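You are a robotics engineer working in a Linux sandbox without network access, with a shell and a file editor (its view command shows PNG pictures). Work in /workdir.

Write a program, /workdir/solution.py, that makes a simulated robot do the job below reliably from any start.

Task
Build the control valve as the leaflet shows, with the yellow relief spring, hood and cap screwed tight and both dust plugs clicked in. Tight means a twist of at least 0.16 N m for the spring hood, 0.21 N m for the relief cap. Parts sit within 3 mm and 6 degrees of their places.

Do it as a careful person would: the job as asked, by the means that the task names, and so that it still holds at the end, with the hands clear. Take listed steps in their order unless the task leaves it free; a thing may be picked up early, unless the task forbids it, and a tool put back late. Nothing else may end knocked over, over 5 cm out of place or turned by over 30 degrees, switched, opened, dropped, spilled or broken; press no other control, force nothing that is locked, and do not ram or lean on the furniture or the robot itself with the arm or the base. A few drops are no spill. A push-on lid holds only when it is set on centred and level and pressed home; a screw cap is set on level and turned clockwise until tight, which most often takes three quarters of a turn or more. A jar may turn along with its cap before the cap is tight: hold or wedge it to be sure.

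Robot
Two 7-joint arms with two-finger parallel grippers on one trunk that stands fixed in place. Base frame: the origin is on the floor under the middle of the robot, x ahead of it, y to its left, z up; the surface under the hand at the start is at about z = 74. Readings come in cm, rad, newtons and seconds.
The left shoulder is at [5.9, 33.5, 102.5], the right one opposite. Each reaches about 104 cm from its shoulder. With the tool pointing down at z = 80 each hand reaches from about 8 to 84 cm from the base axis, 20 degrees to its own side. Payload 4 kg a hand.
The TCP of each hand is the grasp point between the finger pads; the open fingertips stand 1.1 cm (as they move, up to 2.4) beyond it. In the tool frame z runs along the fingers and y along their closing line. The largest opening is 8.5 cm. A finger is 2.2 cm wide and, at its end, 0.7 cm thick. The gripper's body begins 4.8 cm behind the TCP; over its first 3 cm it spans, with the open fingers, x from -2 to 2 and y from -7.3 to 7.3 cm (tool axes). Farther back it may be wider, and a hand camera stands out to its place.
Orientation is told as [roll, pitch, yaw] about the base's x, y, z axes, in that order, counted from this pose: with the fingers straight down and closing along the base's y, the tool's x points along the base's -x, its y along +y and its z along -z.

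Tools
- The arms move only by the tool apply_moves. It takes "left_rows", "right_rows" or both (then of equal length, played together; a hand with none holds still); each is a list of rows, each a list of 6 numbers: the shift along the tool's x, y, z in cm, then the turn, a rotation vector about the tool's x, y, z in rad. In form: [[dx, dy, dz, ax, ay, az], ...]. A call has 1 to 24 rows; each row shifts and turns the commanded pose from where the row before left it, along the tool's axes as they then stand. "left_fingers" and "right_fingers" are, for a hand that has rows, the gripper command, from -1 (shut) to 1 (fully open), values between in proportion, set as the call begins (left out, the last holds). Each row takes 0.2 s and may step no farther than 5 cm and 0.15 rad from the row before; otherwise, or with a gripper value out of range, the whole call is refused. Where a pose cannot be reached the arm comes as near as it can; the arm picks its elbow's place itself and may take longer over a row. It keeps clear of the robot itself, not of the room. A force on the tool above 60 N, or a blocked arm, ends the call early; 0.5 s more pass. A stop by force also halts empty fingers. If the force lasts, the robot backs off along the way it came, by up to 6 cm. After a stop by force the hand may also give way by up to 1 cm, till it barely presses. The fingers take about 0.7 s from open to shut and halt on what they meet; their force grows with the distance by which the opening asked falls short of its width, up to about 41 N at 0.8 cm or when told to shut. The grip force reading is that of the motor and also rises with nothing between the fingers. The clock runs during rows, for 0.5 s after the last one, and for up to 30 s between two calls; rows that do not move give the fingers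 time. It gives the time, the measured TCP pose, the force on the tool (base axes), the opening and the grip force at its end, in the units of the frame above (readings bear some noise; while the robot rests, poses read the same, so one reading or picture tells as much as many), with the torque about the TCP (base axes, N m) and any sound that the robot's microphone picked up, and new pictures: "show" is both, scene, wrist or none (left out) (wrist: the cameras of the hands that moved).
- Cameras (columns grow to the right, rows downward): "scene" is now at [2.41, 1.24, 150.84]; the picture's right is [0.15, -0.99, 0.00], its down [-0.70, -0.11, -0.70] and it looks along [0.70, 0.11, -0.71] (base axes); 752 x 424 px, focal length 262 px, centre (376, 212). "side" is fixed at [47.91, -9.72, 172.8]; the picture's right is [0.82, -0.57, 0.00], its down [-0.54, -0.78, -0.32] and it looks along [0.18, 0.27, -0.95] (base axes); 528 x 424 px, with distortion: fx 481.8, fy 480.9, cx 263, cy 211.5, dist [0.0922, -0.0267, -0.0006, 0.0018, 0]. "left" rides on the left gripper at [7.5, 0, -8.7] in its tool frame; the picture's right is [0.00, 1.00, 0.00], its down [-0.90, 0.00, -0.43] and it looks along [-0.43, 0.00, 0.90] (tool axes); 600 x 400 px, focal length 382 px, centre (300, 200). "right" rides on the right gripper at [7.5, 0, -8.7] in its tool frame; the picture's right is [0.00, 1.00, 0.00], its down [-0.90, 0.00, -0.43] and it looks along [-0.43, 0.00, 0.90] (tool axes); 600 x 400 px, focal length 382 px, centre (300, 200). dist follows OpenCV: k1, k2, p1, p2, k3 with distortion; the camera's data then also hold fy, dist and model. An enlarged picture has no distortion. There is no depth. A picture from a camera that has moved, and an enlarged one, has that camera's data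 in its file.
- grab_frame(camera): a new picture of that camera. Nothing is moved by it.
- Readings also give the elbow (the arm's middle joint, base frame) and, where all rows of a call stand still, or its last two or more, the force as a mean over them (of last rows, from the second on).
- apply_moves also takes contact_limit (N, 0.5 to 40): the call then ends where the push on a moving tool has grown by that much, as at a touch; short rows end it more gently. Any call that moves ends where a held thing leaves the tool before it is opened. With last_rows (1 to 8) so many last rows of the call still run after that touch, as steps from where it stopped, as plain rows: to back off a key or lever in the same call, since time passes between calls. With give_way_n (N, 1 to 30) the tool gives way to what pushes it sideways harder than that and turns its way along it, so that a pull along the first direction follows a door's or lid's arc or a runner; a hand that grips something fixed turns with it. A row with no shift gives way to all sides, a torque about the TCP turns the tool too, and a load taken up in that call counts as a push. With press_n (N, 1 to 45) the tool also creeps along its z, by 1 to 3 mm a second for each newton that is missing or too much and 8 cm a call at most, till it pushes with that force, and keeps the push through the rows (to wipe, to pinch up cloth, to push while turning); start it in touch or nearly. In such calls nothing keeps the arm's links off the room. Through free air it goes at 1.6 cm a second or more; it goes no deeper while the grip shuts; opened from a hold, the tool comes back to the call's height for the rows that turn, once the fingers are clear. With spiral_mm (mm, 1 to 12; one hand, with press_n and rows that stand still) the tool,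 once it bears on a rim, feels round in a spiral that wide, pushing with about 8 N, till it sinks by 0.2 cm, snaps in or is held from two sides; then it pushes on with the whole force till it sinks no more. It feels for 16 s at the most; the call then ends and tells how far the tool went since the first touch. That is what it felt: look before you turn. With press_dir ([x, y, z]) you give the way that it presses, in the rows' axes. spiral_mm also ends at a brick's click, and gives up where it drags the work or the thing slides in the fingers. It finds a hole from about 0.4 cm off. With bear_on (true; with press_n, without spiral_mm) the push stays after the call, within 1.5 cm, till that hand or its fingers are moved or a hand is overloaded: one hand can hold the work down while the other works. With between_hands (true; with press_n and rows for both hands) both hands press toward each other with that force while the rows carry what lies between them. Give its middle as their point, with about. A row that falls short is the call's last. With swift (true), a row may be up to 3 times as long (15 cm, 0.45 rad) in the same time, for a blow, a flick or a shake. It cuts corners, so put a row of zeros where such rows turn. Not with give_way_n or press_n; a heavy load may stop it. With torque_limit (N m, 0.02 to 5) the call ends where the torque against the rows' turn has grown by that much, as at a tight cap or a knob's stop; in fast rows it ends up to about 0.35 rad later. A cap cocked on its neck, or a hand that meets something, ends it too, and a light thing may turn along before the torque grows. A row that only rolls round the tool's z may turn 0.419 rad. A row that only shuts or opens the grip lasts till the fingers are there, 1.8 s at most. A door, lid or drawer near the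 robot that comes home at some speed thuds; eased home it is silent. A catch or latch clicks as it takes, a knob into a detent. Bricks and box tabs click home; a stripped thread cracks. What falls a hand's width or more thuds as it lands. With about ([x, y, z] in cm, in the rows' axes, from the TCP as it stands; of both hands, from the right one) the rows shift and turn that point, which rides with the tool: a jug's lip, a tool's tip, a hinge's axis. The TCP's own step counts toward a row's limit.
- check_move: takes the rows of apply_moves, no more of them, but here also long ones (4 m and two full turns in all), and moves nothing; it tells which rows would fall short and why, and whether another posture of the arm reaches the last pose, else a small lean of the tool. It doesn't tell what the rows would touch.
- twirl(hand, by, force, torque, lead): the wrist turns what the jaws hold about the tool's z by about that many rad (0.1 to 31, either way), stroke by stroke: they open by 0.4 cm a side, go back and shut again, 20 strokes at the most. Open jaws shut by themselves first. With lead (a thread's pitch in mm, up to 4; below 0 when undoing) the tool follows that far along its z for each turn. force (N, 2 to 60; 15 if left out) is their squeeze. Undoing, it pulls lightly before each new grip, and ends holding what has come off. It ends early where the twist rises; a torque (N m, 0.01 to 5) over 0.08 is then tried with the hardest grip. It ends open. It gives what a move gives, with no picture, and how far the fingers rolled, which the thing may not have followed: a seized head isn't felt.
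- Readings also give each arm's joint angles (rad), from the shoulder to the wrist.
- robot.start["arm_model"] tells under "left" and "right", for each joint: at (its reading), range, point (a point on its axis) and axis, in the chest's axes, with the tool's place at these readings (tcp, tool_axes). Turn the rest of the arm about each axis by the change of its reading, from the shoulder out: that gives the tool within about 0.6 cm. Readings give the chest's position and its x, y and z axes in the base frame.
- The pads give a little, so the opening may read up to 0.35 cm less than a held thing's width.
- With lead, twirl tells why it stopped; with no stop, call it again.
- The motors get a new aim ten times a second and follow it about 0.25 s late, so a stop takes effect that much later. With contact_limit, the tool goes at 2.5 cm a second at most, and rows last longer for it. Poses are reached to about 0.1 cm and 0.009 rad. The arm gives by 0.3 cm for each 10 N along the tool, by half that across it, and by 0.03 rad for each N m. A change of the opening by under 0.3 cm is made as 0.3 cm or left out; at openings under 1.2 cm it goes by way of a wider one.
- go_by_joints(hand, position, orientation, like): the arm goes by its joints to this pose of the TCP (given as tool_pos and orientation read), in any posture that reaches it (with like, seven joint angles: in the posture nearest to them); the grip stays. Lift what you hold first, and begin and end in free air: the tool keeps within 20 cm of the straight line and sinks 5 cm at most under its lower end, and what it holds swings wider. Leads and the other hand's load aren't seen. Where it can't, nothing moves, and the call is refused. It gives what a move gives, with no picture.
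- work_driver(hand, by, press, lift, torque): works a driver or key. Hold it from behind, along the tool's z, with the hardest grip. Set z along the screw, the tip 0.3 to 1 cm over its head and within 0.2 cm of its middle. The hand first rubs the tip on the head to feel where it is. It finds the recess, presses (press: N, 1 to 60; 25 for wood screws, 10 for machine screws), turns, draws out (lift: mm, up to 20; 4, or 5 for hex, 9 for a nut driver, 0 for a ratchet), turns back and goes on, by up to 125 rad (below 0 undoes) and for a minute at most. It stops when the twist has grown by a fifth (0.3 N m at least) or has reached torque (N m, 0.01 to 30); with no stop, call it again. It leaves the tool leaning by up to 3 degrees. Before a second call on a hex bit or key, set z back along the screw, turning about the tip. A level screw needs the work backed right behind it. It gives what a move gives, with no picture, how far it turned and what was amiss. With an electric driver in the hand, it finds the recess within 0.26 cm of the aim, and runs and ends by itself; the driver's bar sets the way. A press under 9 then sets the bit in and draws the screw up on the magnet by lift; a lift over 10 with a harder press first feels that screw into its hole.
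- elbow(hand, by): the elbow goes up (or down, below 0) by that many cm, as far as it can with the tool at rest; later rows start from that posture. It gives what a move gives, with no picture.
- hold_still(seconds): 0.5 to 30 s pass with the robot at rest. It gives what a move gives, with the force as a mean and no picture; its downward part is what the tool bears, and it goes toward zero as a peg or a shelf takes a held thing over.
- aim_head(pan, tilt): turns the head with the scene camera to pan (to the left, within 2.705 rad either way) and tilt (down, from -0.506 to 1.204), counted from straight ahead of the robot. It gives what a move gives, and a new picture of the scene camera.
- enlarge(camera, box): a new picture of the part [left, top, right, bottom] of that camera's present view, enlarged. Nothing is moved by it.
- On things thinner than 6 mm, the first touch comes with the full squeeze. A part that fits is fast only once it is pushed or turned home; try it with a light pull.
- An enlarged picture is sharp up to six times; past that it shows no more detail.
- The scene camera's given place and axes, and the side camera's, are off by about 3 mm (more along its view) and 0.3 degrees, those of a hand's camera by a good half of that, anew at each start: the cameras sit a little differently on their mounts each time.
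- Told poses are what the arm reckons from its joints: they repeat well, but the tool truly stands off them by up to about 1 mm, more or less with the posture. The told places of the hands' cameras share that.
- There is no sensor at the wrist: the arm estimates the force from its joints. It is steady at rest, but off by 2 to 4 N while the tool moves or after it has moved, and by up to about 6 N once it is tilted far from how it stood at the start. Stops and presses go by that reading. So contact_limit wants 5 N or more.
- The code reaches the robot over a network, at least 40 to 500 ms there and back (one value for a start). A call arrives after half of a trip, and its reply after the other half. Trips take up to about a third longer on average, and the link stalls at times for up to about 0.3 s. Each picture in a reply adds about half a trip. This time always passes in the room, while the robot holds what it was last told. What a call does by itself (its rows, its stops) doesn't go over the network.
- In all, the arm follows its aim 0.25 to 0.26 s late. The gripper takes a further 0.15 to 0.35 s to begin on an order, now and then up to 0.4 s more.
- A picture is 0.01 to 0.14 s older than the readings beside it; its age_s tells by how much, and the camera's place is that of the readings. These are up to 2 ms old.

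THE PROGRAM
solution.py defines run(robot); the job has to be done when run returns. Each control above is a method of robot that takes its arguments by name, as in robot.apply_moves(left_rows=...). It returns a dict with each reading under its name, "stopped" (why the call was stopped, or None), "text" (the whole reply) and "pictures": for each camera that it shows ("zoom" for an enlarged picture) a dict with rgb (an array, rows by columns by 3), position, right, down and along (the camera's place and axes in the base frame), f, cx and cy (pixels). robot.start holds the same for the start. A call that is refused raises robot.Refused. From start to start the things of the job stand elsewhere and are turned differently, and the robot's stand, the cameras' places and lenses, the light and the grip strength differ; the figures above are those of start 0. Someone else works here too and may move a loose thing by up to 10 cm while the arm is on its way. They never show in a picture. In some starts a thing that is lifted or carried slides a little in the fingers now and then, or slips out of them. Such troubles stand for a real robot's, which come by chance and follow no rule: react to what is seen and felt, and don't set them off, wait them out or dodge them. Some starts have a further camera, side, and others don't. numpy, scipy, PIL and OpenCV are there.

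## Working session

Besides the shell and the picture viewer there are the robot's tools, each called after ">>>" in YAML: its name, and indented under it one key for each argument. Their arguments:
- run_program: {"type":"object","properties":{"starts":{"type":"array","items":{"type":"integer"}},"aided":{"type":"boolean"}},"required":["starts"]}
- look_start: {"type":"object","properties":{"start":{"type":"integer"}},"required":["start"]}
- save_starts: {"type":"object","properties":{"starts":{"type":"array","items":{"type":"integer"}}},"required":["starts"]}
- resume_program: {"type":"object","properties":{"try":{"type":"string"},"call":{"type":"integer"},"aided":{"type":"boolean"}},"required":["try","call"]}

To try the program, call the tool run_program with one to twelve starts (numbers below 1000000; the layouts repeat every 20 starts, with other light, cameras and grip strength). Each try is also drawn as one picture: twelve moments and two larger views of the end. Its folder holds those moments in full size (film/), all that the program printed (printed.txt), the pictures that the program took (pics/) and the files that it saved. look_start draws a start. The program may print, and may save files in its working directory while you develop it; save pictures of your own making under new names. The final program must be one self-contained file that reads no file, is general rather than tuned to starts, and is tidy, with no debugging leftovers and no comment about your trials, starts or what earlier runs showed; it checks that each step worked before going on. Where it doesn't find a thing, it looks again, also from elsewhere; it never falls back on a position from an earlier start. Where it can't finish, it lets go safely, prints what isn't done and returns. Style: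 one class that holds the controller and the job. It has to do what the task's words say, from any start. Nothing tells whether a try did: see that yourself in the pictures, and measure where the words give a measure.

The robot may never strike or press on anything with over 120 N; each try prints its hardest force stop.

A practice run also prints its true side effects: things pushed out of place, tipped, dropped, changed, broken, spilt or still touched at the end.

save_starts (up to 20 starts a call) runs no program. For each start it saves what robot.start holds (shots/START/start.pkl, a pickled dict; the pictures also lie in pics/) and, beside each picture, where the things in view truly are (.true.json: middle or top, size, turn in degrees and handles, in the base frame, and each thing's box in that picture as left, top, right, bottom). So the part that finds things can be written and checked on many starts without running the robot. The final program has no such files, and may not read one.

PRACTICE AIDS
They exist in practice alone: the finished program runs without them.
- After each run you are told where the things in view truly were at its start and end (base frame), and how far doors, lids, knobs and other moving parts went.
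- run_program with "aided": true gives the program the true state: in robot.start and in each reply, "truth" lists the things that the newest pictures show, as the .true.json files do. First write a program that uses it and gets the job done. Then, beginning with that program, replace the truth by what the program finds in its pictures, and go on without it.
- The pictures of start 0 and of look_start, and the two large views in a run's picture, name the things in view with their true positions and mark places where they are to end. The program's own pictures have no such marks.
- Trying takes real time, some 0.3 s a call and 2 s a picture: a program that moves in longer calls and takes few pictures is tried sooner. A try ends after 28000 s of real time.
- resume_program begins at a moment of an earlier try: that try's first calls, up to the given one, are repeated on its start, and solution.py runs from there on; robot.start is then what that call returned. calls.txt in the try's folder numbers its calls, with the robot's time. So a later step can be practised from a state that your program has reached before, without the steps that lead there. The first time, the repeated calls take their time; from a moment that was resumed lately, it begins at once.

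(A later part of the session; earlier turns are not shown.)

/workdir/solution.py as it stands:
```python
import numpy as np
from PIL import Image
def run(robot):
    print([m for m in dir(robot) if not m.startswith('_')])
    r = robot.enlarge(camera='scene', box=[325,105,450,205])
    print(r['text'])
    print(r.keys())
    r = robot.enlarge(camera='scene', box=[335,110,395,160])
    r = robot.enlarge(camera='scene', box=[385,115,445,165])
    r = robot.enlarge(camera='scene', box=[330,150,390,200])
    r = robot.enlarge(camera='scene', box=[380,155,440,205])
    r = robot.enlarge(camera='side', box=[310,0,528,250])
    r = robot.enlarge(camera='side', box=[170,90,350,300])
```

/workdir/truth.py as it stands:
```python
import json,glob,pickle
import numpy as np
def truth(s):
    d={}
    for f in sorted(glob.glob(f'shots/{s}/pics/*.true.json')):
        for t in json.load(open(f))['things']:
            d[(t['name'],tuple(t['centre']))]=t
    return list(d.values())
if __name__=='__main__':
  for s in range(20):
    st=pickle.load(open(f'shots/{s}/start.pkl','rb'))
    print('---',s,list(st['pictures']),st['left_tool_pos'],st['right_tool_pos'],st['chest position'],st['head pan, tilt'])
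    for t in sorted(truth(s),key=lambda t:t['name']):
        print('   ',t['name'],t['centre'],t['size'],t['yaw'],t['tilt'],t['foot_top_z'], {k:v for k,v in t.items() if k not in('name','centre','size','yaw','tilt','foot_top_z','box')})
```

```bash
cd /workdir && mkdir -p tmp && python3 -c "
from PIL import Image
import pickle
for k in range(2):
    im=Image.new('RGB',(4*400,3*280))
    for i in range(10):
        s=k*10+i
        st=pickle.load(open(f'shots/{s}/start.pkl','rb'))
        a=Image.fromarray(st['pictures']['scene']['rgb']).crop((226,70,526,280)).resize((400,280))
        im.paste(a,((i%4)*400,(i//4)*280))
    im.save(f'tmp/scenes{k}.png')
"
```

```text
(no output)
```

View /workdir/tmp/scenes0.png

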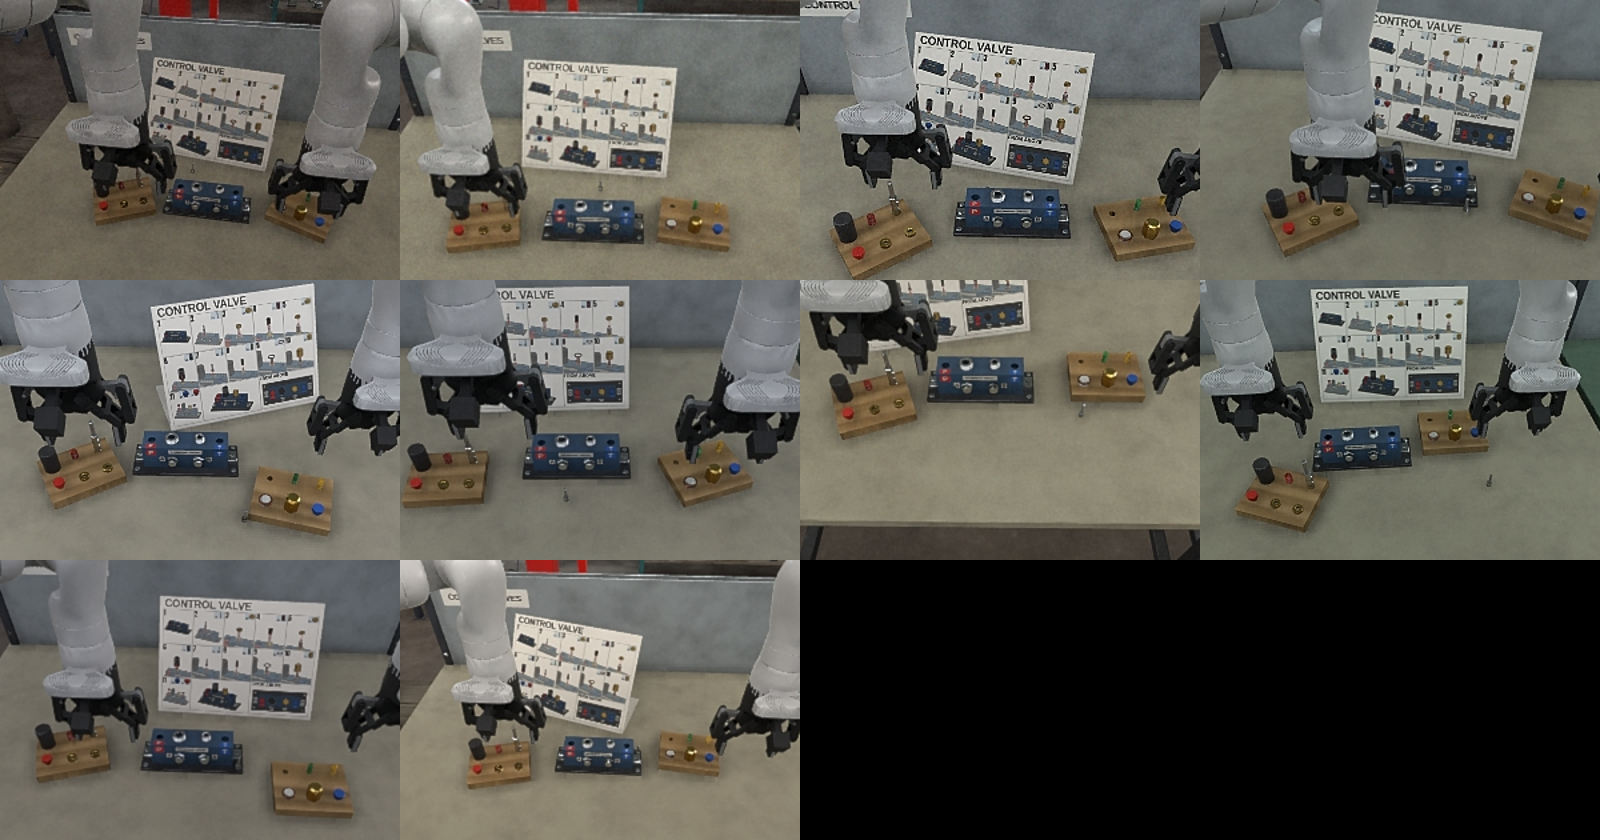

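```bash
cd /workdir && python3 truth.py | grep -E "^---|board|poppet|body|valve spool|relief cap" | cut -c1-150 | sed -n '44,200p'; python3 truth.py | awk '{print $1,$2,$3}' | grep -v -- --- | sed 's/\[.*//' | sort | uniq -c
```

```text
    spool parts board [58.2, 23.5, 75.8] [17.0, 14.0, 3.6] -110.0 0 [74.0, 77.6] {}
    valve spool [59.9, 17.0, 80.0] [1.6, 1.6, 11.0] -110.0 0 [74.5, 85.5] {}
--- 8 ['scene', 'right', 'left', 'side'] [51.2, 18.24, 101.71] [47.63, -26.26, 105.02] [-0.0, -0.01, 102.49] [0.047, 0.819]
    relief cap [58.6, -22.7, 78.2] [2.9, 3.3, 3.7] -91.0 0 [76.4, 80.1] {}
    relief parts board [61.8, -22.7, 75.9] [17.0, 14.0, 3.8] -91.0 0 [74.0, 77.8] {}
    relief poppet [67.4, -6.2, 77.1] [1.2, 1.2, 4.2] 81.0 0 [75.0, 79.2] {}
    spool parts board [70.5, 35.0, 75.8] [17.0, 14.0, 3.6] -73.0 0 [74.0, 77.6] {}
    valve spool [75.7, 30.8, 80.0] [1.6, 1.6, 11.0] -73.0 0 [74.5, 85.5] {}
--- 9 ['scene', 'right', 'left', 'side'] [50.14, 20.97, 103.75] [48.85, -23.85, 104.1] [0.01, 0.01, 102.49] [0.056, 0.808]
    relief cap [71.9, -21.1, 78.2] [2.9, 3.3, 3.7] -96.0 0 [76.4, 80.1] {}
    relief parts board [75.1, -21.5, 75.9] [17.0, 14.0, 3.8] -96.0 0 [74.0, 77.8] {}
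    relief poppet [73.5, -6.3, 77.1] [1.2, 1.2, 4.2] -26.0 0 [75.0, 79.2] {}
    spool parts board [67.4, 33.4, 75.8] [17.0, 14.0, 3.6] -77.0 0 [74.0, 77.6] {}
    valve spool [72.4, 28.9, 80.0] [1.6, 1.6, 11.0] -77.0 0 [74.5, 85.5] {}
--- 10 ['scene', 'right', 'left', 'side'] [42.55, 17.31, 111.82] [42.89, -16.42, 111.01] [-0.01, -0.0, 102.49] [0.267, 0.852]
    relief cap [62.9, -14.0, 78.2] [2.9, 3.3, 3.7] -88.0 0 [76.4, 80.1] {}
    relief parts board [66.1, -13.9, 75.9] [17.0, 14.0, 3.8] -88.0 0 [74.0, 77.8] {}
    relief poppet [85.5, -12.1, 76.1] [1.2, 1.2, 4.2] 69.0 0 [74.0, 78.2] {}
    valve spool [67.5, 34.8, 80.0] [1.6, 1.6, 11.0] -119.0 0 [74.5, 85.5] {}
--- 11 ['scene', 'right', 'left', 'side'] [51.01, 18.53, 104.0] [43.01, -16.32, 109.21] [-0.01, -0.01, 102.49] [-0.035, 0.836]
    relief cap [71.0, -20.5, 78.2] [2.9, 3.3, 3.7] -92.0 0 [76.4, 80.1] {}
    relief poppet [60.0, -4.9, 76.1] [1.2, 1.2, 4.2] -156.0 0 [74.0, 78.2] {}
    spool parts board [67.8, 30.0, 75.8] [17.0, 14.0, 3.6] -101.0 0 [74.0, 77.6] {}
    valve spool [70.5, 23.8, 80.0] [1.6, 1.6, 11.0] -101.0 0 [74.5, 85.5] {}
--- 12 ['scene', 'right', 'left', 'side'] [50.34, 20.65, 103.73] [41.42, -19.83, 110.92] [-0.01, -0.01, 102.47] [0.18, 0.59]
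    relief cap [72.4, -22.5, 78.2] [2.9, 3.3, 3.7] -130.0 0 [76.4, 80.1] {}
    relief poppet [78.4, -9.0, 76.1] [1.2, 1.2, 4.2] 7.0 0 [74.0, 78.2] {}
    spool parts board [67.0, 33.1, 75.8] [17.0, 14.0, 3.6] -84.0 0 [74.0, 77.6] {}
    valve spool [71.3, 28.0, 80.0] [1.6, 1.6, 11.0] -84.0 0 [74.5, 85.5] {}
--- 13 ['scene', 'right', 'left', 'side'] [31.48, 56.62, 107.09] [43.69, -14.43, 110.85] [0.01, 0.01, 102.45] [-0.08, 0.59]
    relief cap [60.2, -21.9, 78.2] [2.9, 3.3, 3.7] -102.0 0 [76.4, 80.1] {}
    relief parts board [63.3, -22.6, 75.9] [17.0, 14.0, 3.8] -102.0 0 [74.0, 77.8] {}
    relief poppet [60.2, -8.0, 76.1] [1.2, 1.2, 4.2] -7.0 0 [74.0, 78.2] {}
    valve spool [79.3, 28.7, 80.0] [1.6, 1.6, 11.0] -55.0 0 [74.5, 85.5] {}
--- 14 ['scene', 'right', 'left', 'side'] [41.55, 19.65, 107.22] [44.57, -60.68, 104.78] [-0.0, -0.0, 102.48] [0.209, 0.639]
    relief cap [68.8, -16.1, 78.2] [2.9, 3.3, 3.7] -66.0 0 [76.4, 80.1] {}
    relief poppet [64.1, 21.5, 76.1] [1.2, 1.2, 4.2] -2.0 0 [74.0, 78.2] {}
    spool parts board [59.2, 38.5, 75.8] [17.0, 14.0, 3.6] -64.0 0 [74.0, 77.6] {}
    valve spool [65.1, 35.3, 80.0] [1.6, 1.6, 11.0] -64.0 0 [74.5, 85.5] {}
--- 15 ['scene', 'right', 'left', 'side'] [46.87, 27.46, 107.24] [44.91, -9.66, 105.0] [0.02, -0.01, 102.47] [0.161, 0.831]
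    relief cap [63.1, -6.3, 78.2] [2.9, 3.3, 3.7] -106.0 0 [76.4, 80.1] {}
    relief parts board [66.2, -7.2, 75.9] [17.0, 14.0, 3.8] -106.0 0 [74.0, 77.8] {}
    relief poppet [73.2, -22.3, 76.1] [1.2, 1.2, 4.2] -42.0 0 [74.0, 78.2] {}
    spool parts board [70.1, 40.2, 75.8] [17.0, 14.0, 3.6] -107.0 0 [74.0, 77.6] {}
    valve spool [72.1, 33.8, 80.0] [1.6, 1.6, 11.0] -107.0 0 [74.5, 85.5] {}
--- 16 ['scene', 'right', 'left', 'side'] [47.12, 27.07, 105.43] [49.72, -21.88, 102.9] [0.01, 0.02, 102.49] [0.119, 0.806]
    relief cap [72.9, -20.7, 78.2] [2.9, 3.3, 3.7] -110.0 0 [76.4, 80.1] {}
    relief parts board [75.9, -21.8, 75.9] [17.0, 14.0, 3.8] -110.0 0 [74.0, 77.8] {}
    relief poppet [66.6, 15.1, 77.1] [1.2, 1.2, 4.2] 177.0 0 [75.0, 79.2] {}
    spool parts board [64.5, 31.8, 75.8] [17.0, 14.0, 3.6] -85.0 0 [74.0, 77.6] {}
    valve spool [68.8, 26.7, 80.0] [1.6, 1.6, 11.0] -85.0 0 [74.5, 85.5] {}
--- 17 ['scene', 'right', 'left', 'side'] [35.94, 69.58, 101.93] [52.31, -14.61, 101.7] [-0.0, 0.01, 102.49] [0.279, 0.846]
    relief cap [65.8, -14.0, 78.2] [2.9, 3.3, 3.7] -99.0 0 [76.4, 80.1] {}
    relief parts board [69.0, -14.5, 75.9] [17.0, 14.0, 3.8] -99.0 0 [74.0, 77.8] {}
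    relief poppet [79.9, 9.0, 76.1] [1.2, 1.2, 4.2] 149.0 0 [74.0, 78.2] {}
    valve spool [76.1, 37.8, 80.0] [1.6, 1.6, 11.0] -78.0 0 [74.5, 85.5] {}
--- 18 ['scene', 'right', 'left', 'side'] [42.19, 18.36, 107.81] [41.7, -19.36, 108.04] [0.0, 0.01, 102.49] [0.061, 0.813]
    relief cap [61.3, -18.0, 78.2] [2.9, 3.3, 3.7] -92.0 0 [76.4, 80.1] {}
    relief parts board [64.5, -18.1, 75.9] [17.0, 14.0, 3.8] -92.0 0 [74.0, 77.8] {}
    relief poppet [84.1, -14.3, 76.1] [1.2, 1.2, 4.2] 95.0 0 [74.0, 78.2] {}
    spool parts board [61.7, 34.4, 75.8] [17.0, 14.0, 3.6] -85.0 0 [74.0, 77.6] {}
    valve spool [66.0, 29.2, 80.0] [1.6, 1.6, 11.0] -85.0 0 [74.5, 85.5] {}
--- 19 ['scene', 'right', 'left', 'side'] [46.41, 28.27, 108.18] [43.75, -13.95, 110.7] [-0.01, -0.01, 102.48] [0.007, 0.663]
    relief cap [58.5, -17.2, 78.2] [2.9, 3.3, 3.7] -99.0 0 [76.4, 80.1] {}
    relief parts board [61.6, -17.7, 75.9] [17.0, 14.0, 3.8] -99.0 0 [74.0, 77.8] {}
    relief poppet [79.7, 8.9, 76.1] [1.2, 1.2, 4.2] 31.0 0 [74.0, 78.2] {}
    spool parts board [62.9, 37.6, 75.8] [17.0, 14.0, 3.6] -73.0 0 [74.0, 77.6] {}
    valve spool [68.2, 33.5, 80.0] [1.6, 1.6, 11.0] -73.0 0 [74.5, 85.5] {}
     20 blue dust plug
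     20 centring spring 
     20 copper washer 
     16 green relief spring
      1 leaflet 
     20 red dust plug
     20 relief cap 
     16 relief parts board
     20 relief poppet 
     15 spool parts board
     40 spring collar 
     20 spring hood 
     20 valve spool 
     20 yellow relief spring
```

View /workdir/tmp/scenes1.png

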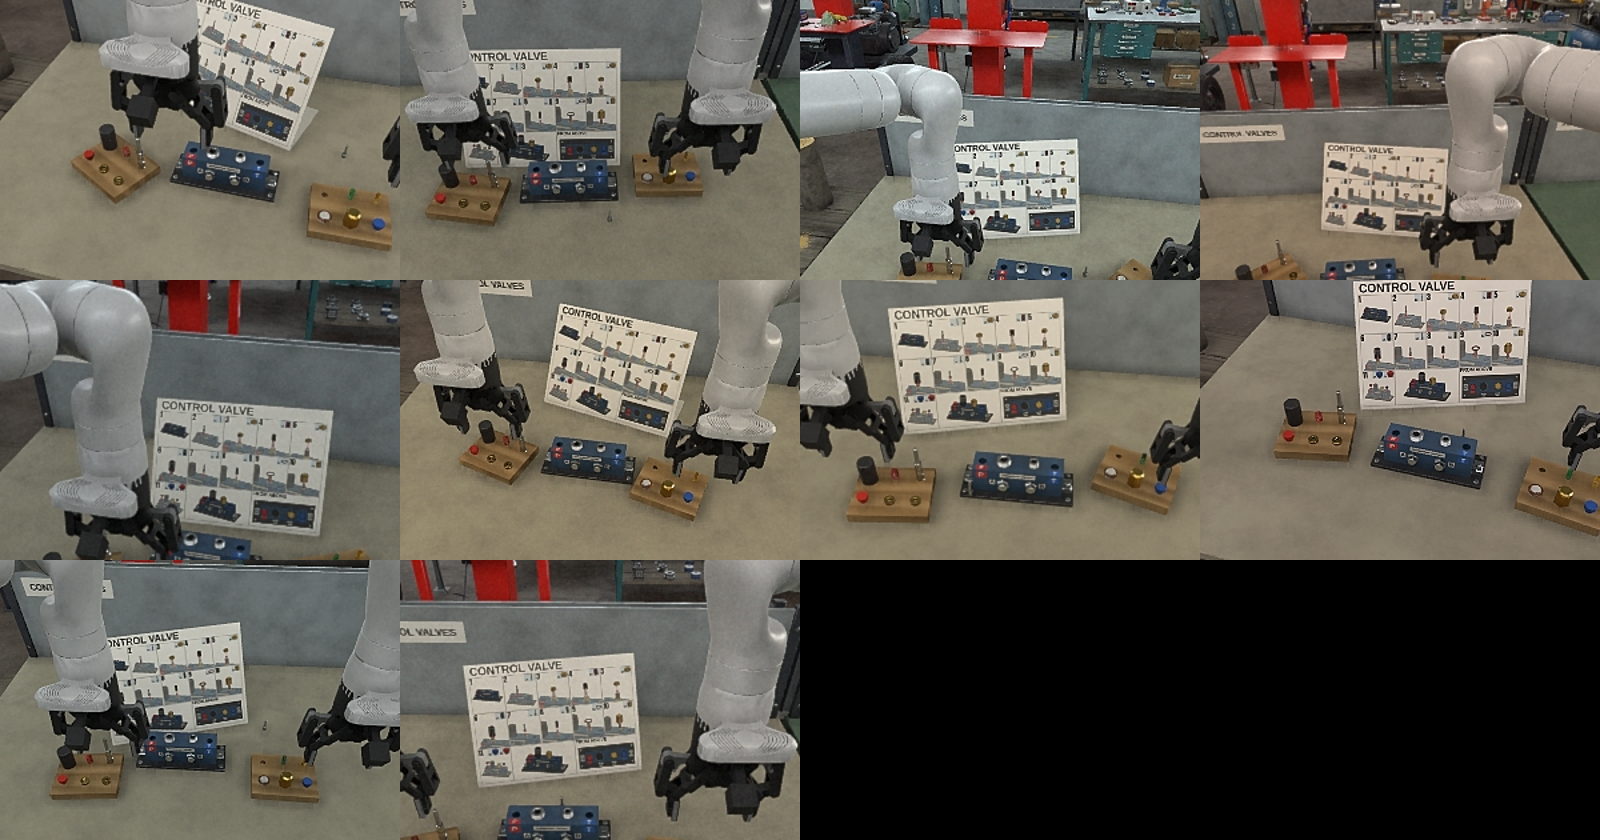

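```bash
cd /workdir && cat > tmp/body_rough.py <<'EOF'
import pickle,numpy as np,cv2,sys
sys.path.insert(0,'.')
from truth import truth
def proj(p,X):
    d=X-p['position']; z=d@p['along']; x=d@p['right']/z; y=d@p['down']/z
    if 'dist' in p:
        k1,k2,p1,p2,k3=p['dist']; r2=x*x+y*y; s=1+k1*r2+k2*r2*r2+k3*r2**3
        x,y=x*s+2*p1*x*y+p2*(r2+2*x*x), y*s+p1*(r2+2*y*y)+2*p2*x*y
    return p['cx']+p['f']*x, p['cy']+p.get('fy',p['f'])*y
def ortho(p,z,x0=45,x1=100,y0=-45,y1=55,s=4):
    xs=np.arange(x1,x0,-1/s); ys=np.arange(y1,y0,-1/s)
    X=np.stack(list(np.meshgrid(xs,ys,indexing='ij'))+[np.full((len(xs),len(ys)),z)],-1)
    u,v=proj(p,X)
    return cv2.remap(p['rgb'],u.astype('f4'),v.astype('f4'),cv2.INTER_LINEAR)
ims=[]
for s in range(20):
    st=pickle.load(open(f'shots/{s}/start.pkl','rb'))
    im=ortho(st['pictures']['side'],81.5)
    hsv=cv2.cvtColor(im,cv2.COLOR_RGB2HSV)
    m=((hsv[...,0]>95)&(hsv[...,0]<120)&(hsv[...,1]>90)).astype('u1')
    m=cv2.morphologyEx(m,cv2.MORPH_CLOSE,np.ones((5,5)))
    n,l,stt,c=cv2.connectedComponentsWithStats(m)
    k=1+np.argmax(stt[1:,4])
    r=cv2.minAreaRect(np.argwhere(l==k)[:,::-1].astype('f4'))
    x,y=100-r[0][1]/4,55-r[0][0]/4
    print(s,round(x,1),round(y,1),np.round(np.array(r[1])/4,1),round(r[2],1),'dL',round(np.hypot(x-6,y-33),1),'dR',round(np.hypot(x-6,y+33),1), st['pictures']['scene']['f'],st['pictures']['left']['f'],st['pictures']['right']['f'],[t['centre'] for t in truth(s) if t['name']=='leaflet'])
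    ims.append(im)
cv2.imwrite('tmp/ortho.png',np.vstack([np.hstack(ims[i*4:i*4+4]) for i in range(5)])[...,::-1])
EOF
python3 tmp/body_rough.py; python3 truth.py | grep leaflet
```

```text
0 69.9 10.0 [ 6.2 19.5] 90.0 dL 67.9 dR 77.0 261.5 382.4 382.4 []
1 69.7 -3.5 [5.6 5.5] 19.3 dL 73.4 dR 70.2 308.0 382.4 382.4 []
2 71.0 0.1 [19.4  5.3] 3.3 dL 72.9 dR 72.9 351.3 382.4 382.4 []
3 75.2 -0.4 [ 7.  19.8] 90.0 dL 76.9 dR 76.6 341.5 382.4 382.4 []
4 71.5 5.0 [ 5.5 19.5] 90.0 dL 71.2 dR 75.7 318.0 382.4 382.4 []
5 70.1 6.0 [ 6.8 20. ] 90.0 dL 69.6 dR 75.1 326.1 382.4 382.4 []
6 69.3 -3.5 [5.5 6. ] 26.6 dL 73.0 dR 69.8 314.3 382.4 382.4 []
7 70.2 5.6 [ 6.5 19.8] 90.0 dL 69.8 dR 75.0 294.2 382.4 382.4 []
8 70.2 4.5 [ 7.  18.5] 90.0 dL 70.3 dR 74.4 306.1 382.4 382.4 []
9 69.8 4.8 [ 7. 18.] 90.0 dL 69.7 dR 74.1 261.3 382.4 382.4 []
10 70.2 7.2 [4.5 3. ] 90.0 dL 69.2 dR 75.8 323.4 382.4 382.4 []
11 71.2 3.8 [20.   5.6] 1.5 dL 71.5 dR 74.9 295.7 382.4 382.4 [[88.6, 12.2, 87.3]]
12 70.6 5.1 [ 6.8 19.8] 90.0 dL 70.4 dR 75.0 275.6 382.4 382.4 []
13 69.9 -1.0 [6.3 6.1] 3.6 dL 72.4 dR 71.5 256.6 382.4 382.4 []
14 69.6 13.4 [21.2  6.8] 0.0 dL 66.6 dR 78.7 338.6 382.4 382.4 []
15 70.0 13.6 [ 6.5 17.2] 90.0 dL 66.9 dR 79.2 280.5 382.4 382.4 []
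16 70.8 -2.1 [6. 4.] 65.0 dL 73.7 dR 71.8 336.7 382.4 382.4 []
17 69.9 15.1 [ 6.8 19.8] 90.0 dL 66.3 dR 80.0 342.1 382.4 382.4 []
18 70.0 9.9 [ 7.5 19.8] 90.0 dL 68.0 dR 77.0 268.8 382.4 382.4 []
19 70.1 10.2 [ 6.8 19.5] 90.0 dL 68.0 dR 77.3 340.7 382.4 382.4 []
    leaflet [88.6, 12.2, 87.3] [42.0, 19.3, 26.5] -91.0 0 [74.0, 100.5] {}
```

View /workdir/tmp/ortho.png

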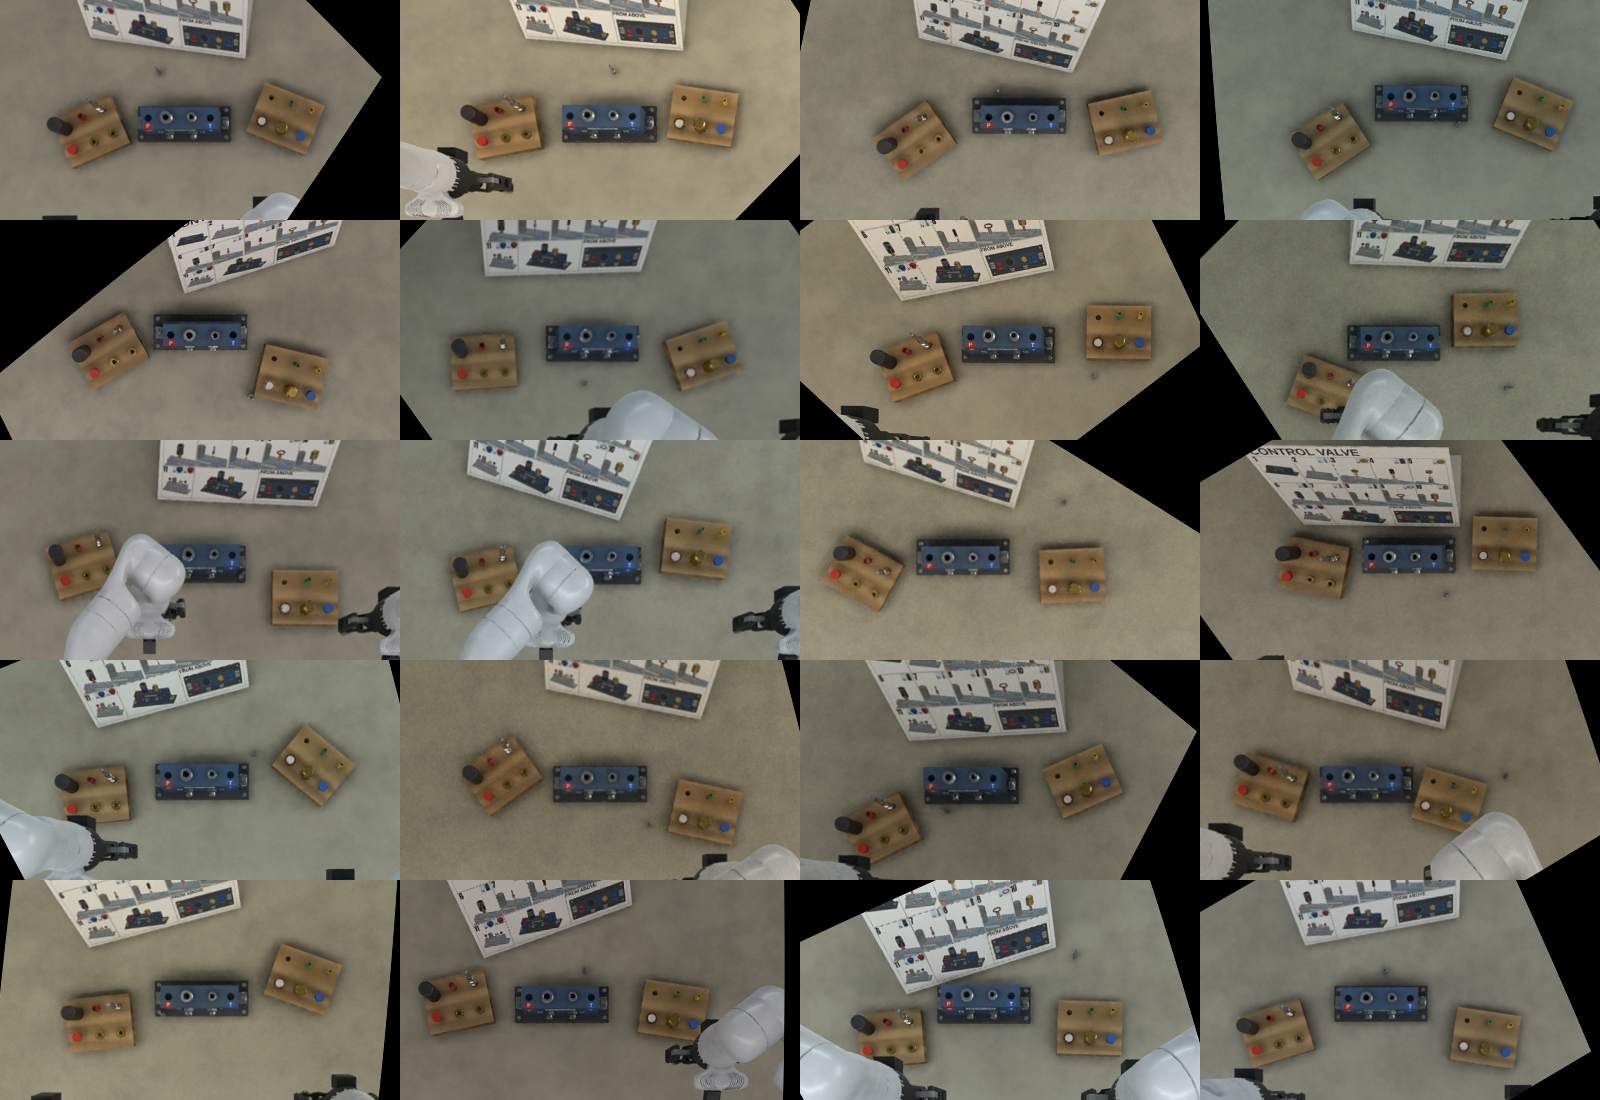

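```bash
cd /workdir && cat > devlib.py <<'EOF'
import numpy as np, pickle
from scipy.spatial.transform import Rotation as Rot
R0=np.diag([-1.,1.,-1.])
def rv(v): return Rot.from_rotvec(v).as_matrix()
def tool_R(yaw,tilt):
    """fingers lean by tilt toward azimuth yaw; camera on the far side"""
    return rv([0,0,yaw])@rv([0,-tilt,0])@np.diag([1.,-1.,-1.])
def rpy(R): return Rot.from_matrix(R@R0.T).as_euler('xyz')
def from_rpy(o): return Rot.from_euler('xyz',o).as_matrix()@R0
class Arm:
    def __init__(s,st,h):
        m=st['arm_model'][h]; s.at=np.array(m['at']); s.pt=np.array(m['point']); s.ax=np.array(m['axis']); s.ax/=np.linalg.norm(s.ax,axis=1)[:,None]
        s.rng=np.array(m['range']); s.tcp=np.array(m['tcp']); s.R=Rot.from_matrix(np.array(m['tool_axes']).T).as_matrix(); s.c=np.array(st['chest position'])
    def fk(s,q):
        R=np.eye(3); t=np.zeros(3); P=[];A=[]
        Rs=Rot.from_rotvec(s.ax*(q-s.at)[:,None]).as_matrix()
        for i in range(7):
            P.append(R@s.pt[i]+t+s.c); A.append(R@s.ax[i])
            t=t+R@(s.pt[i]-Rs[i]@s.pt[i]); R=R@Rs[i]
        return R@s.tcp+t+s.c,R@s.R,np.array(P),np.array(A)
    def ik(s,p,R,q0,it=150):
        q=np.array(q0,float)
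        for k in range(it):
            x,Q,P,A=s.fk(q)
            e=np.r_[(p-x)/30,Rot.from_matrix(R@Q.T).as_rotvec()]
            if np.linalg.norm(e)<1e-4: break
            J=np.vstack([np.cross(A,x-P).T/30,A.T])
            dq=J.T@np.linalg.solve(J@J.T+1e-3*np.eye(6),e)
            q=np.clip(q+dq*min(1,.3/np.abs(dq).max()),s.rng[:,0]+.02,s.rng[:,1]-.02)
        return q,np.linalg.norm(e)
class Dev:
    def __init__(s,robot):
        s.r=robot; s.last=dict(robot.start); s.log=[]
    def upd(s,r,tag=''):
        s.last.update({k:v for k,v in r.items() if k!='pictures'}); return r
    def pose(s,h): return np.array(s.last[h+'_tool_pos']),from_rpy(s.last[h+'_orientation'])
    def rows(s,p0,Q0,p,R,step=4.,turn=.12,n=None):
        w=Rot.from_matrix(Q0.T@R).as_rotvec()
        n=n or int(max(1,np.ceil(np.linalg.norm(p-p0)/step),np.ceil(np.linalg.norm(w)/turn)))
        return [[float(a) for a in np.r_[(Q0@rv(w*i/n)).T@(p-p0)/n,w/n]] for i in range(n)]
    def move(s,h,p,R=None,step=4.,turn=.12,quiet=False,**kw):
        p0,Q0=s.pose(h); p=np.array(p,float); R=Q0 if R is None else R
        rows=s.rows(p0,Q0,p,R,step,turn)
        for i in range(0,len(rows),24):
            r=s.upd(s.r.apply_moves(**{h+'_rows':rows[i:i+24]},**kw))
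            if r['stopped']: print('STOP',r['stopped']); break
        a,b=s.pose(h)
        if not quiet: print('move',h,np.round(p,2),'err',np.round(a-p,2),np.round(Rot.from_matrix(b@R.T).as_rotvec(),3),'F',s.last[h+'_wrist_force'],'M',s.last[h+'_moment'],'q',s.last[h+'_joint angles'],'t',s.last['t'])
        return r
    def grip(s,h,w,n=1):
        r=s.upd(s.r.apply_moves(**{h+'_rows':[[0]*6]*n,h+'_fingers':float(np.clip(w/4.25-1,-1,1))}))
        print('grip',h,w,'->',r[h+'_width'],r[h+'_gripper_force'],r[h+'_wrist_force'],r['stopped']); return r
    def shot(s,cam,box=None,tag=''):
        r=s.r.enlarge(camera=cam,box=[float(b) for b in box]) if box is not None else s.r.grab_frame(camera=cam)
        p=list(r['pictures'].values())[0]
        p['tag']=tag; p['cam']=cam; p['state']={k:v for k,v in s.last.items() if k not in('pictures','arm_model','text')}; p['truth']=r.get('truth')
        s.log.append(p); return p
    def look(s,cam,X,zoom,base,tag=''):
        d=np.array(X)-base['position']; z=d@base['along']
        u=base['cx']+base['f']*(d@base['right'])/z; v=base['cy']+base['f']*(d@base['down'])/z
        H,W=base['rgb'].shape[:2]; w,h=W/zoom/2,H/zoom/2
        u=np.clip(u,w,W-w); v=np.clip(v,h,H-h)
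        return s.shot(cam,[u-w,v-h,u+w,v+h],tag)
    def save(s): pickle.dump(s.log,open('log.pkl','wb'))
EOF
cat > mk.sh <<'EOF'
#!/bin/bash
cat /workdir/devlib.py $1 > /workdir/solution.py
EOF
chmod +x mk.sh; mkdir -p exp
cat > exp/e1.py <<'EOF'
def run(robot):
    d=Dev(robot); st=robot.start
    A={h:Arm(st,h) for h in('left','right')}
    for h,p,yaw in(('right',[52,-28,102],0.2),('left',[62,16,103],-0.3)):
        R=tool_R(yaw,np.radians(25.4)); q0=np.array(st[h+'_joint angles']); q0[6]-=np.pi
        q,e=A[h].ik(np.array(p,float),R,q0); print(q,e)
        r=d.upd(robot.go_by_joints(hand=h,position=p,orientation=[float(a) for a in rpy(R)],like=[float(a) for a in q])); print(r['text'])
    d.shot('scene'); d.shot('side'); d.shot('left'); d.shot('right')
    R=tool_R(0,np.radians(25.4))
    d.move('left',[68,10,98],R); b=d.shot('left')
    d.move('left',[68,13,89],R); b=d.shot('left')
    d.look('left',[71,13.3,82],3,b)
    d.move('left',[68,6.7,89],R); b=d.shot('left')
    d.look('left',[71,6.7,82],3,b)
    d.move('left',[66,33,97],R); b=d.shot('left')
    d.move('right',[69,-17,90],R); b=d.shot('right')
    d.grip('right',0); b=d.shot('right')
    d.grip('right',2); b=d.shot('right')
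    d.grip('right',4); b=d.shot('right')
    d.save()
EOF
./mk.sh exp/e1.py
```

```text
(no output)
```

>>> run_program:
  starts: [0]
  aided: true

```text
start 0: the program ran to its end; ended at 36 s after 24 calls; force stops 0; side effects: none; picture: runs/003_start0/film.png
truly, at the start (base frame, cm): valve spool middle [74.4, 31.1, 80.0], turned -66.0 degrees; spring collar middle [68.0, 28.3, 76.8], turned -66.0 degrees; centring spring middle [72.2, 36.2, 77.6], turned -66.0 degrees; spring collar middle [65.8, 33.4, 76.8], turned -66.0 degrees; relief poppet middle [84.9, 16.8, 76.1], turned -176.0 degrees; yellow relief spring middle [73.6, -23.6, 77.9], turned -112.0 degrees; copper washer middle [71.1, -10.8, 77.3], turned -112.0 degrees; spring hood middle [69.2, 41.0, 79.3], turned -66.0 degrees; relief cap middle [69.1, -15.9, 78.2], turned -112.0 degrees; red dust plug middle [63.6, 38.5, 77.3], turned -66.0 degrees; blue dust plug middle [67.1, -21.0, 77.3], turned -112.0 degrees; relief parts board middle [72.1, -17.1, 75.9], turned -112.0 degrees; green relief spring middle [75.6, -18.5, 77.9], turned -112.0 degrees
truly, at the end (base frame, cm): valve spool middle [74.4, 31.1, 80.0], turned -66.0 degrees; spring collar middle [68.0, 28.3, 76.8], turned -66.0 degrees; centring spring middle [72.2, 36.2, 77.6], turned -66.0 degrees; spring collar middle [65.8, 33.4, 76.8], turned -66.0 degrees; relief poppet middle [84.9, 16.8, 76.1], turned -176.0 degrees; yellow relief spring middle [73.6, -23.6, 77.9], turned -112.0 degrees; copper washer middle [71.1, -10.8, 77.3], turned -112.0 degrees; spring hood middle [69.2, 41.0, 79.3], turned -66.0 degrees; relief cap middle [69.1, -15.9, 78.2], turned -112.0 degrees; red dust plug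 middle [63.6, 38.5, 77.3], turned -66.0 degrees; blue dust plug middle [67.1, -21.0, 77.3], turned -112.0 degrees; green relief spring middle [75.6, -18.5, 77.9], turned -112.0 degrees; relief parts board middle [72.1, -17.1, 75.9], turned -112.0 degrees; spool parts board middle [68.7, 34.7, 75.8], turned -66.0 degrees; leaflet middle [101.1, 13.1, 87.3], turned -98.0 degrees
0.0]
left_wrist_force: [0.7, 0.6, -0.1]
left_moment: [-0.03, 0.13, 0.01]
left_width: 8.53
left_gripper_force: 0.0
left_joint angles: [-0.124, 0.225, -0.634, 1.48, 0.133, 1.48, 2.632]
left_elbow: [14.88, 34.8, 143.59]
right_tool_pos: [52.05, -28.02, 102.02]
right_orientation: [0.004, 0.44, -2.937]
right_wrist_force: [0.3, -1.1, 0.2]
right_moment: [0.06, -0.11, 0.15]
right_width: 8.53
right_gripper_force: 0.0
right_joint angles: [-0.218, 0.138, -0.325, 1.909, 0.003, 0.663, 0.106]
right_elbow: [11.39, -34.79, 144.21]
chest position: [0.01, 0.02, 102.49]
chest axes: [[1.0, 0.0, 0.0], [0.0, 1.0, 0.0], [0.0, 0.0, 1.0]]
head pan, tilt: [0.154, 0.791]
[-0.11496902  0.45208736 -0.61420874  1.51754758  0.4036225   0.82899989
 -0.30463178] 2.7274927571328482e-06
t: 16.9
left_tool_pos: [62.0, 16.01, 103.04]
left_orientation: [-0.005, 0.445, 2.836]
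left_wrist_force: [-0.5, -0.3, -0.7]
left_moment: [-0.15, -0.14, 0.31]
left_width: 8.53
left_gripper_force: 0.1
left_joint angles: [-0.108, 0.449, -0.606, 1.518, 0.4, 0.827, -0.298]
left_elbow: [23.8, 35.6, 140.49]
right_tool_pos: [52.03, -28.01, 102.02]
right_orientation: [0.005, 0.44, -2.937]
right_wrist_force: [0.5, -1.5, 0.0]
right_moment: [0.16, -0.15, 0.1]
right_width: 8.53
right_gripper_force: 0.1
right_joint angles: [-0.218, 0.138, -0.325, 1.909, 0.003, 0.663, 0.106]
right_elbow: [11.32, -34.82, 144.2]
chest position: [0.01, 0.02, 102.49]
chest axes: [[1.0, 0.0, 0.0], [0.0, 1.0, 0.0], [0.0, 0.0, 1.0]]
head pan, tilt: [0.154, 0.791]
move left [68. 10. 98.] err [ 0.01  0.09 -0.03] [-0.006  0.001  0.005] F [0.7, -1.0, -0.5] M [0.09, 0.07, 0.07] q [0.234, 0.649, -0.365, 1.297, 0.545, 0.888, -0.768] t 20.0
move left [68. 13. 89.] err [-0.05 -0.11 -0.02] [0.003 0.003 0.003] F [-1.0, -0.6, 1.0] M [0.24, -0.1, 0.23] q [0.227, 0.717, -0.279, 1.473, 0.614, 0.644, -0.843] t 22.2
move left [68.   6.7 89. ] err [ 0.    0.09 -0.03] [ 0.002  0.001 -0.005] F [-0.8, -1.6, 1.8] M [0.34, 0.06, 0.2] q [0.335, 0.77, -0.283, 1.365, 0.634, 0.723, -0.918] t 24.6
move left [66. 33. 97.] err [-0.13 -0.09  0.03] [-0.005 -0.004 -0.006] F [-1.4, -0.9, 1.9] M [0.15, -0.09, 0.17] q [-0.337, 0.525, -0.51, 1.59, 0.436, 0.67, -0.34] t 27.2
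move right [ 69. -17.  90.] err [ 0.05 -0.07  0.15] [ 0.004 -0.006 -0.002] F [1.4, -1.0, -0.1] M [0.12, -0.25, -0.03] q [0.251, 0.67, -0.094, 1.494, 0.354, 0.576, -0.576] t 30.1
grip right 0 -> 0.0 32.8 [0.5, 0.0, 0.1] None
grip right 2 -> 2.0 0.0 [0.5, -0.1, 0.2] None
grip right 4 -> 4.0 0.1 [0.5, -0.1, 0.2] None
```

```bash
cd /workdir && ls runs/003_start0 runs/003_start0/pics && cat > mont.py <<'EOF'
import sys,cv2,numpy as np
def mont(files,out,cols=3,w=None):
    ims=[cv2.imread(f) if isinstance(f,str) else f for f in files]
    W=w or max(i.shape[1] for i in ims)
    ims=[cv2.resize(i,(W,int(i.shape[0]*W/i.shape[1])),interpolation=cv2.INTER_AREA) for i in ims]
    H=max(i.shape[0] for i in ims); rows=(len(ims)+cols-1)//cols
    M=np.zeros((rows*H,cols*W,3),'u1')
    for k,i in enumerate(ims):
        if isinstance(files[k],str): cv2.putText(i,files[k].split('/')[-1][:-4],(3,14),0,.45,(0,255,255),1)
        M[k//cols*H:k//cols*H+i.shape[0],k%cols*W:k%cols*W+W]=i
    cv2.imwrite(out,M)
if __name__=='__main__':
    mont(sys.argv[3:],'/workdir/tmp/m.png',int(sys.argv[1]),int(sys.argv[2]) or None)
EOF
python3 mont.py 3 600 $(ls runs/003_start0/pics/*.png | grep -v 000_ | head -9)
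```

```text
runs/003_start0:
calls.txt
film
film.png
log.pkl
pics
printed.txt
solution.py

runs/003_start0/pics:
000_left.json
000_left.png
000_right.json
000_right.png
000_scene.json
000_scene.png
000_side.json
000_side.png
005_scene.json
005_scene.png
006_side.json
006_side.png
007_left.json
007_left.png
008_right.json
008_right.png
010_left.json
010_left.png
013_left.json
013_left.png
014_zoom.json
014_zoom.png
016_left.json
016_left.png
017_zoom.json
017_zoom.png
019_left.json
019_left.png
022_right.json
022_right.png
025_right.json
025_right.png
027_right.json
027_right.png
029_right.json
029_right.png
```

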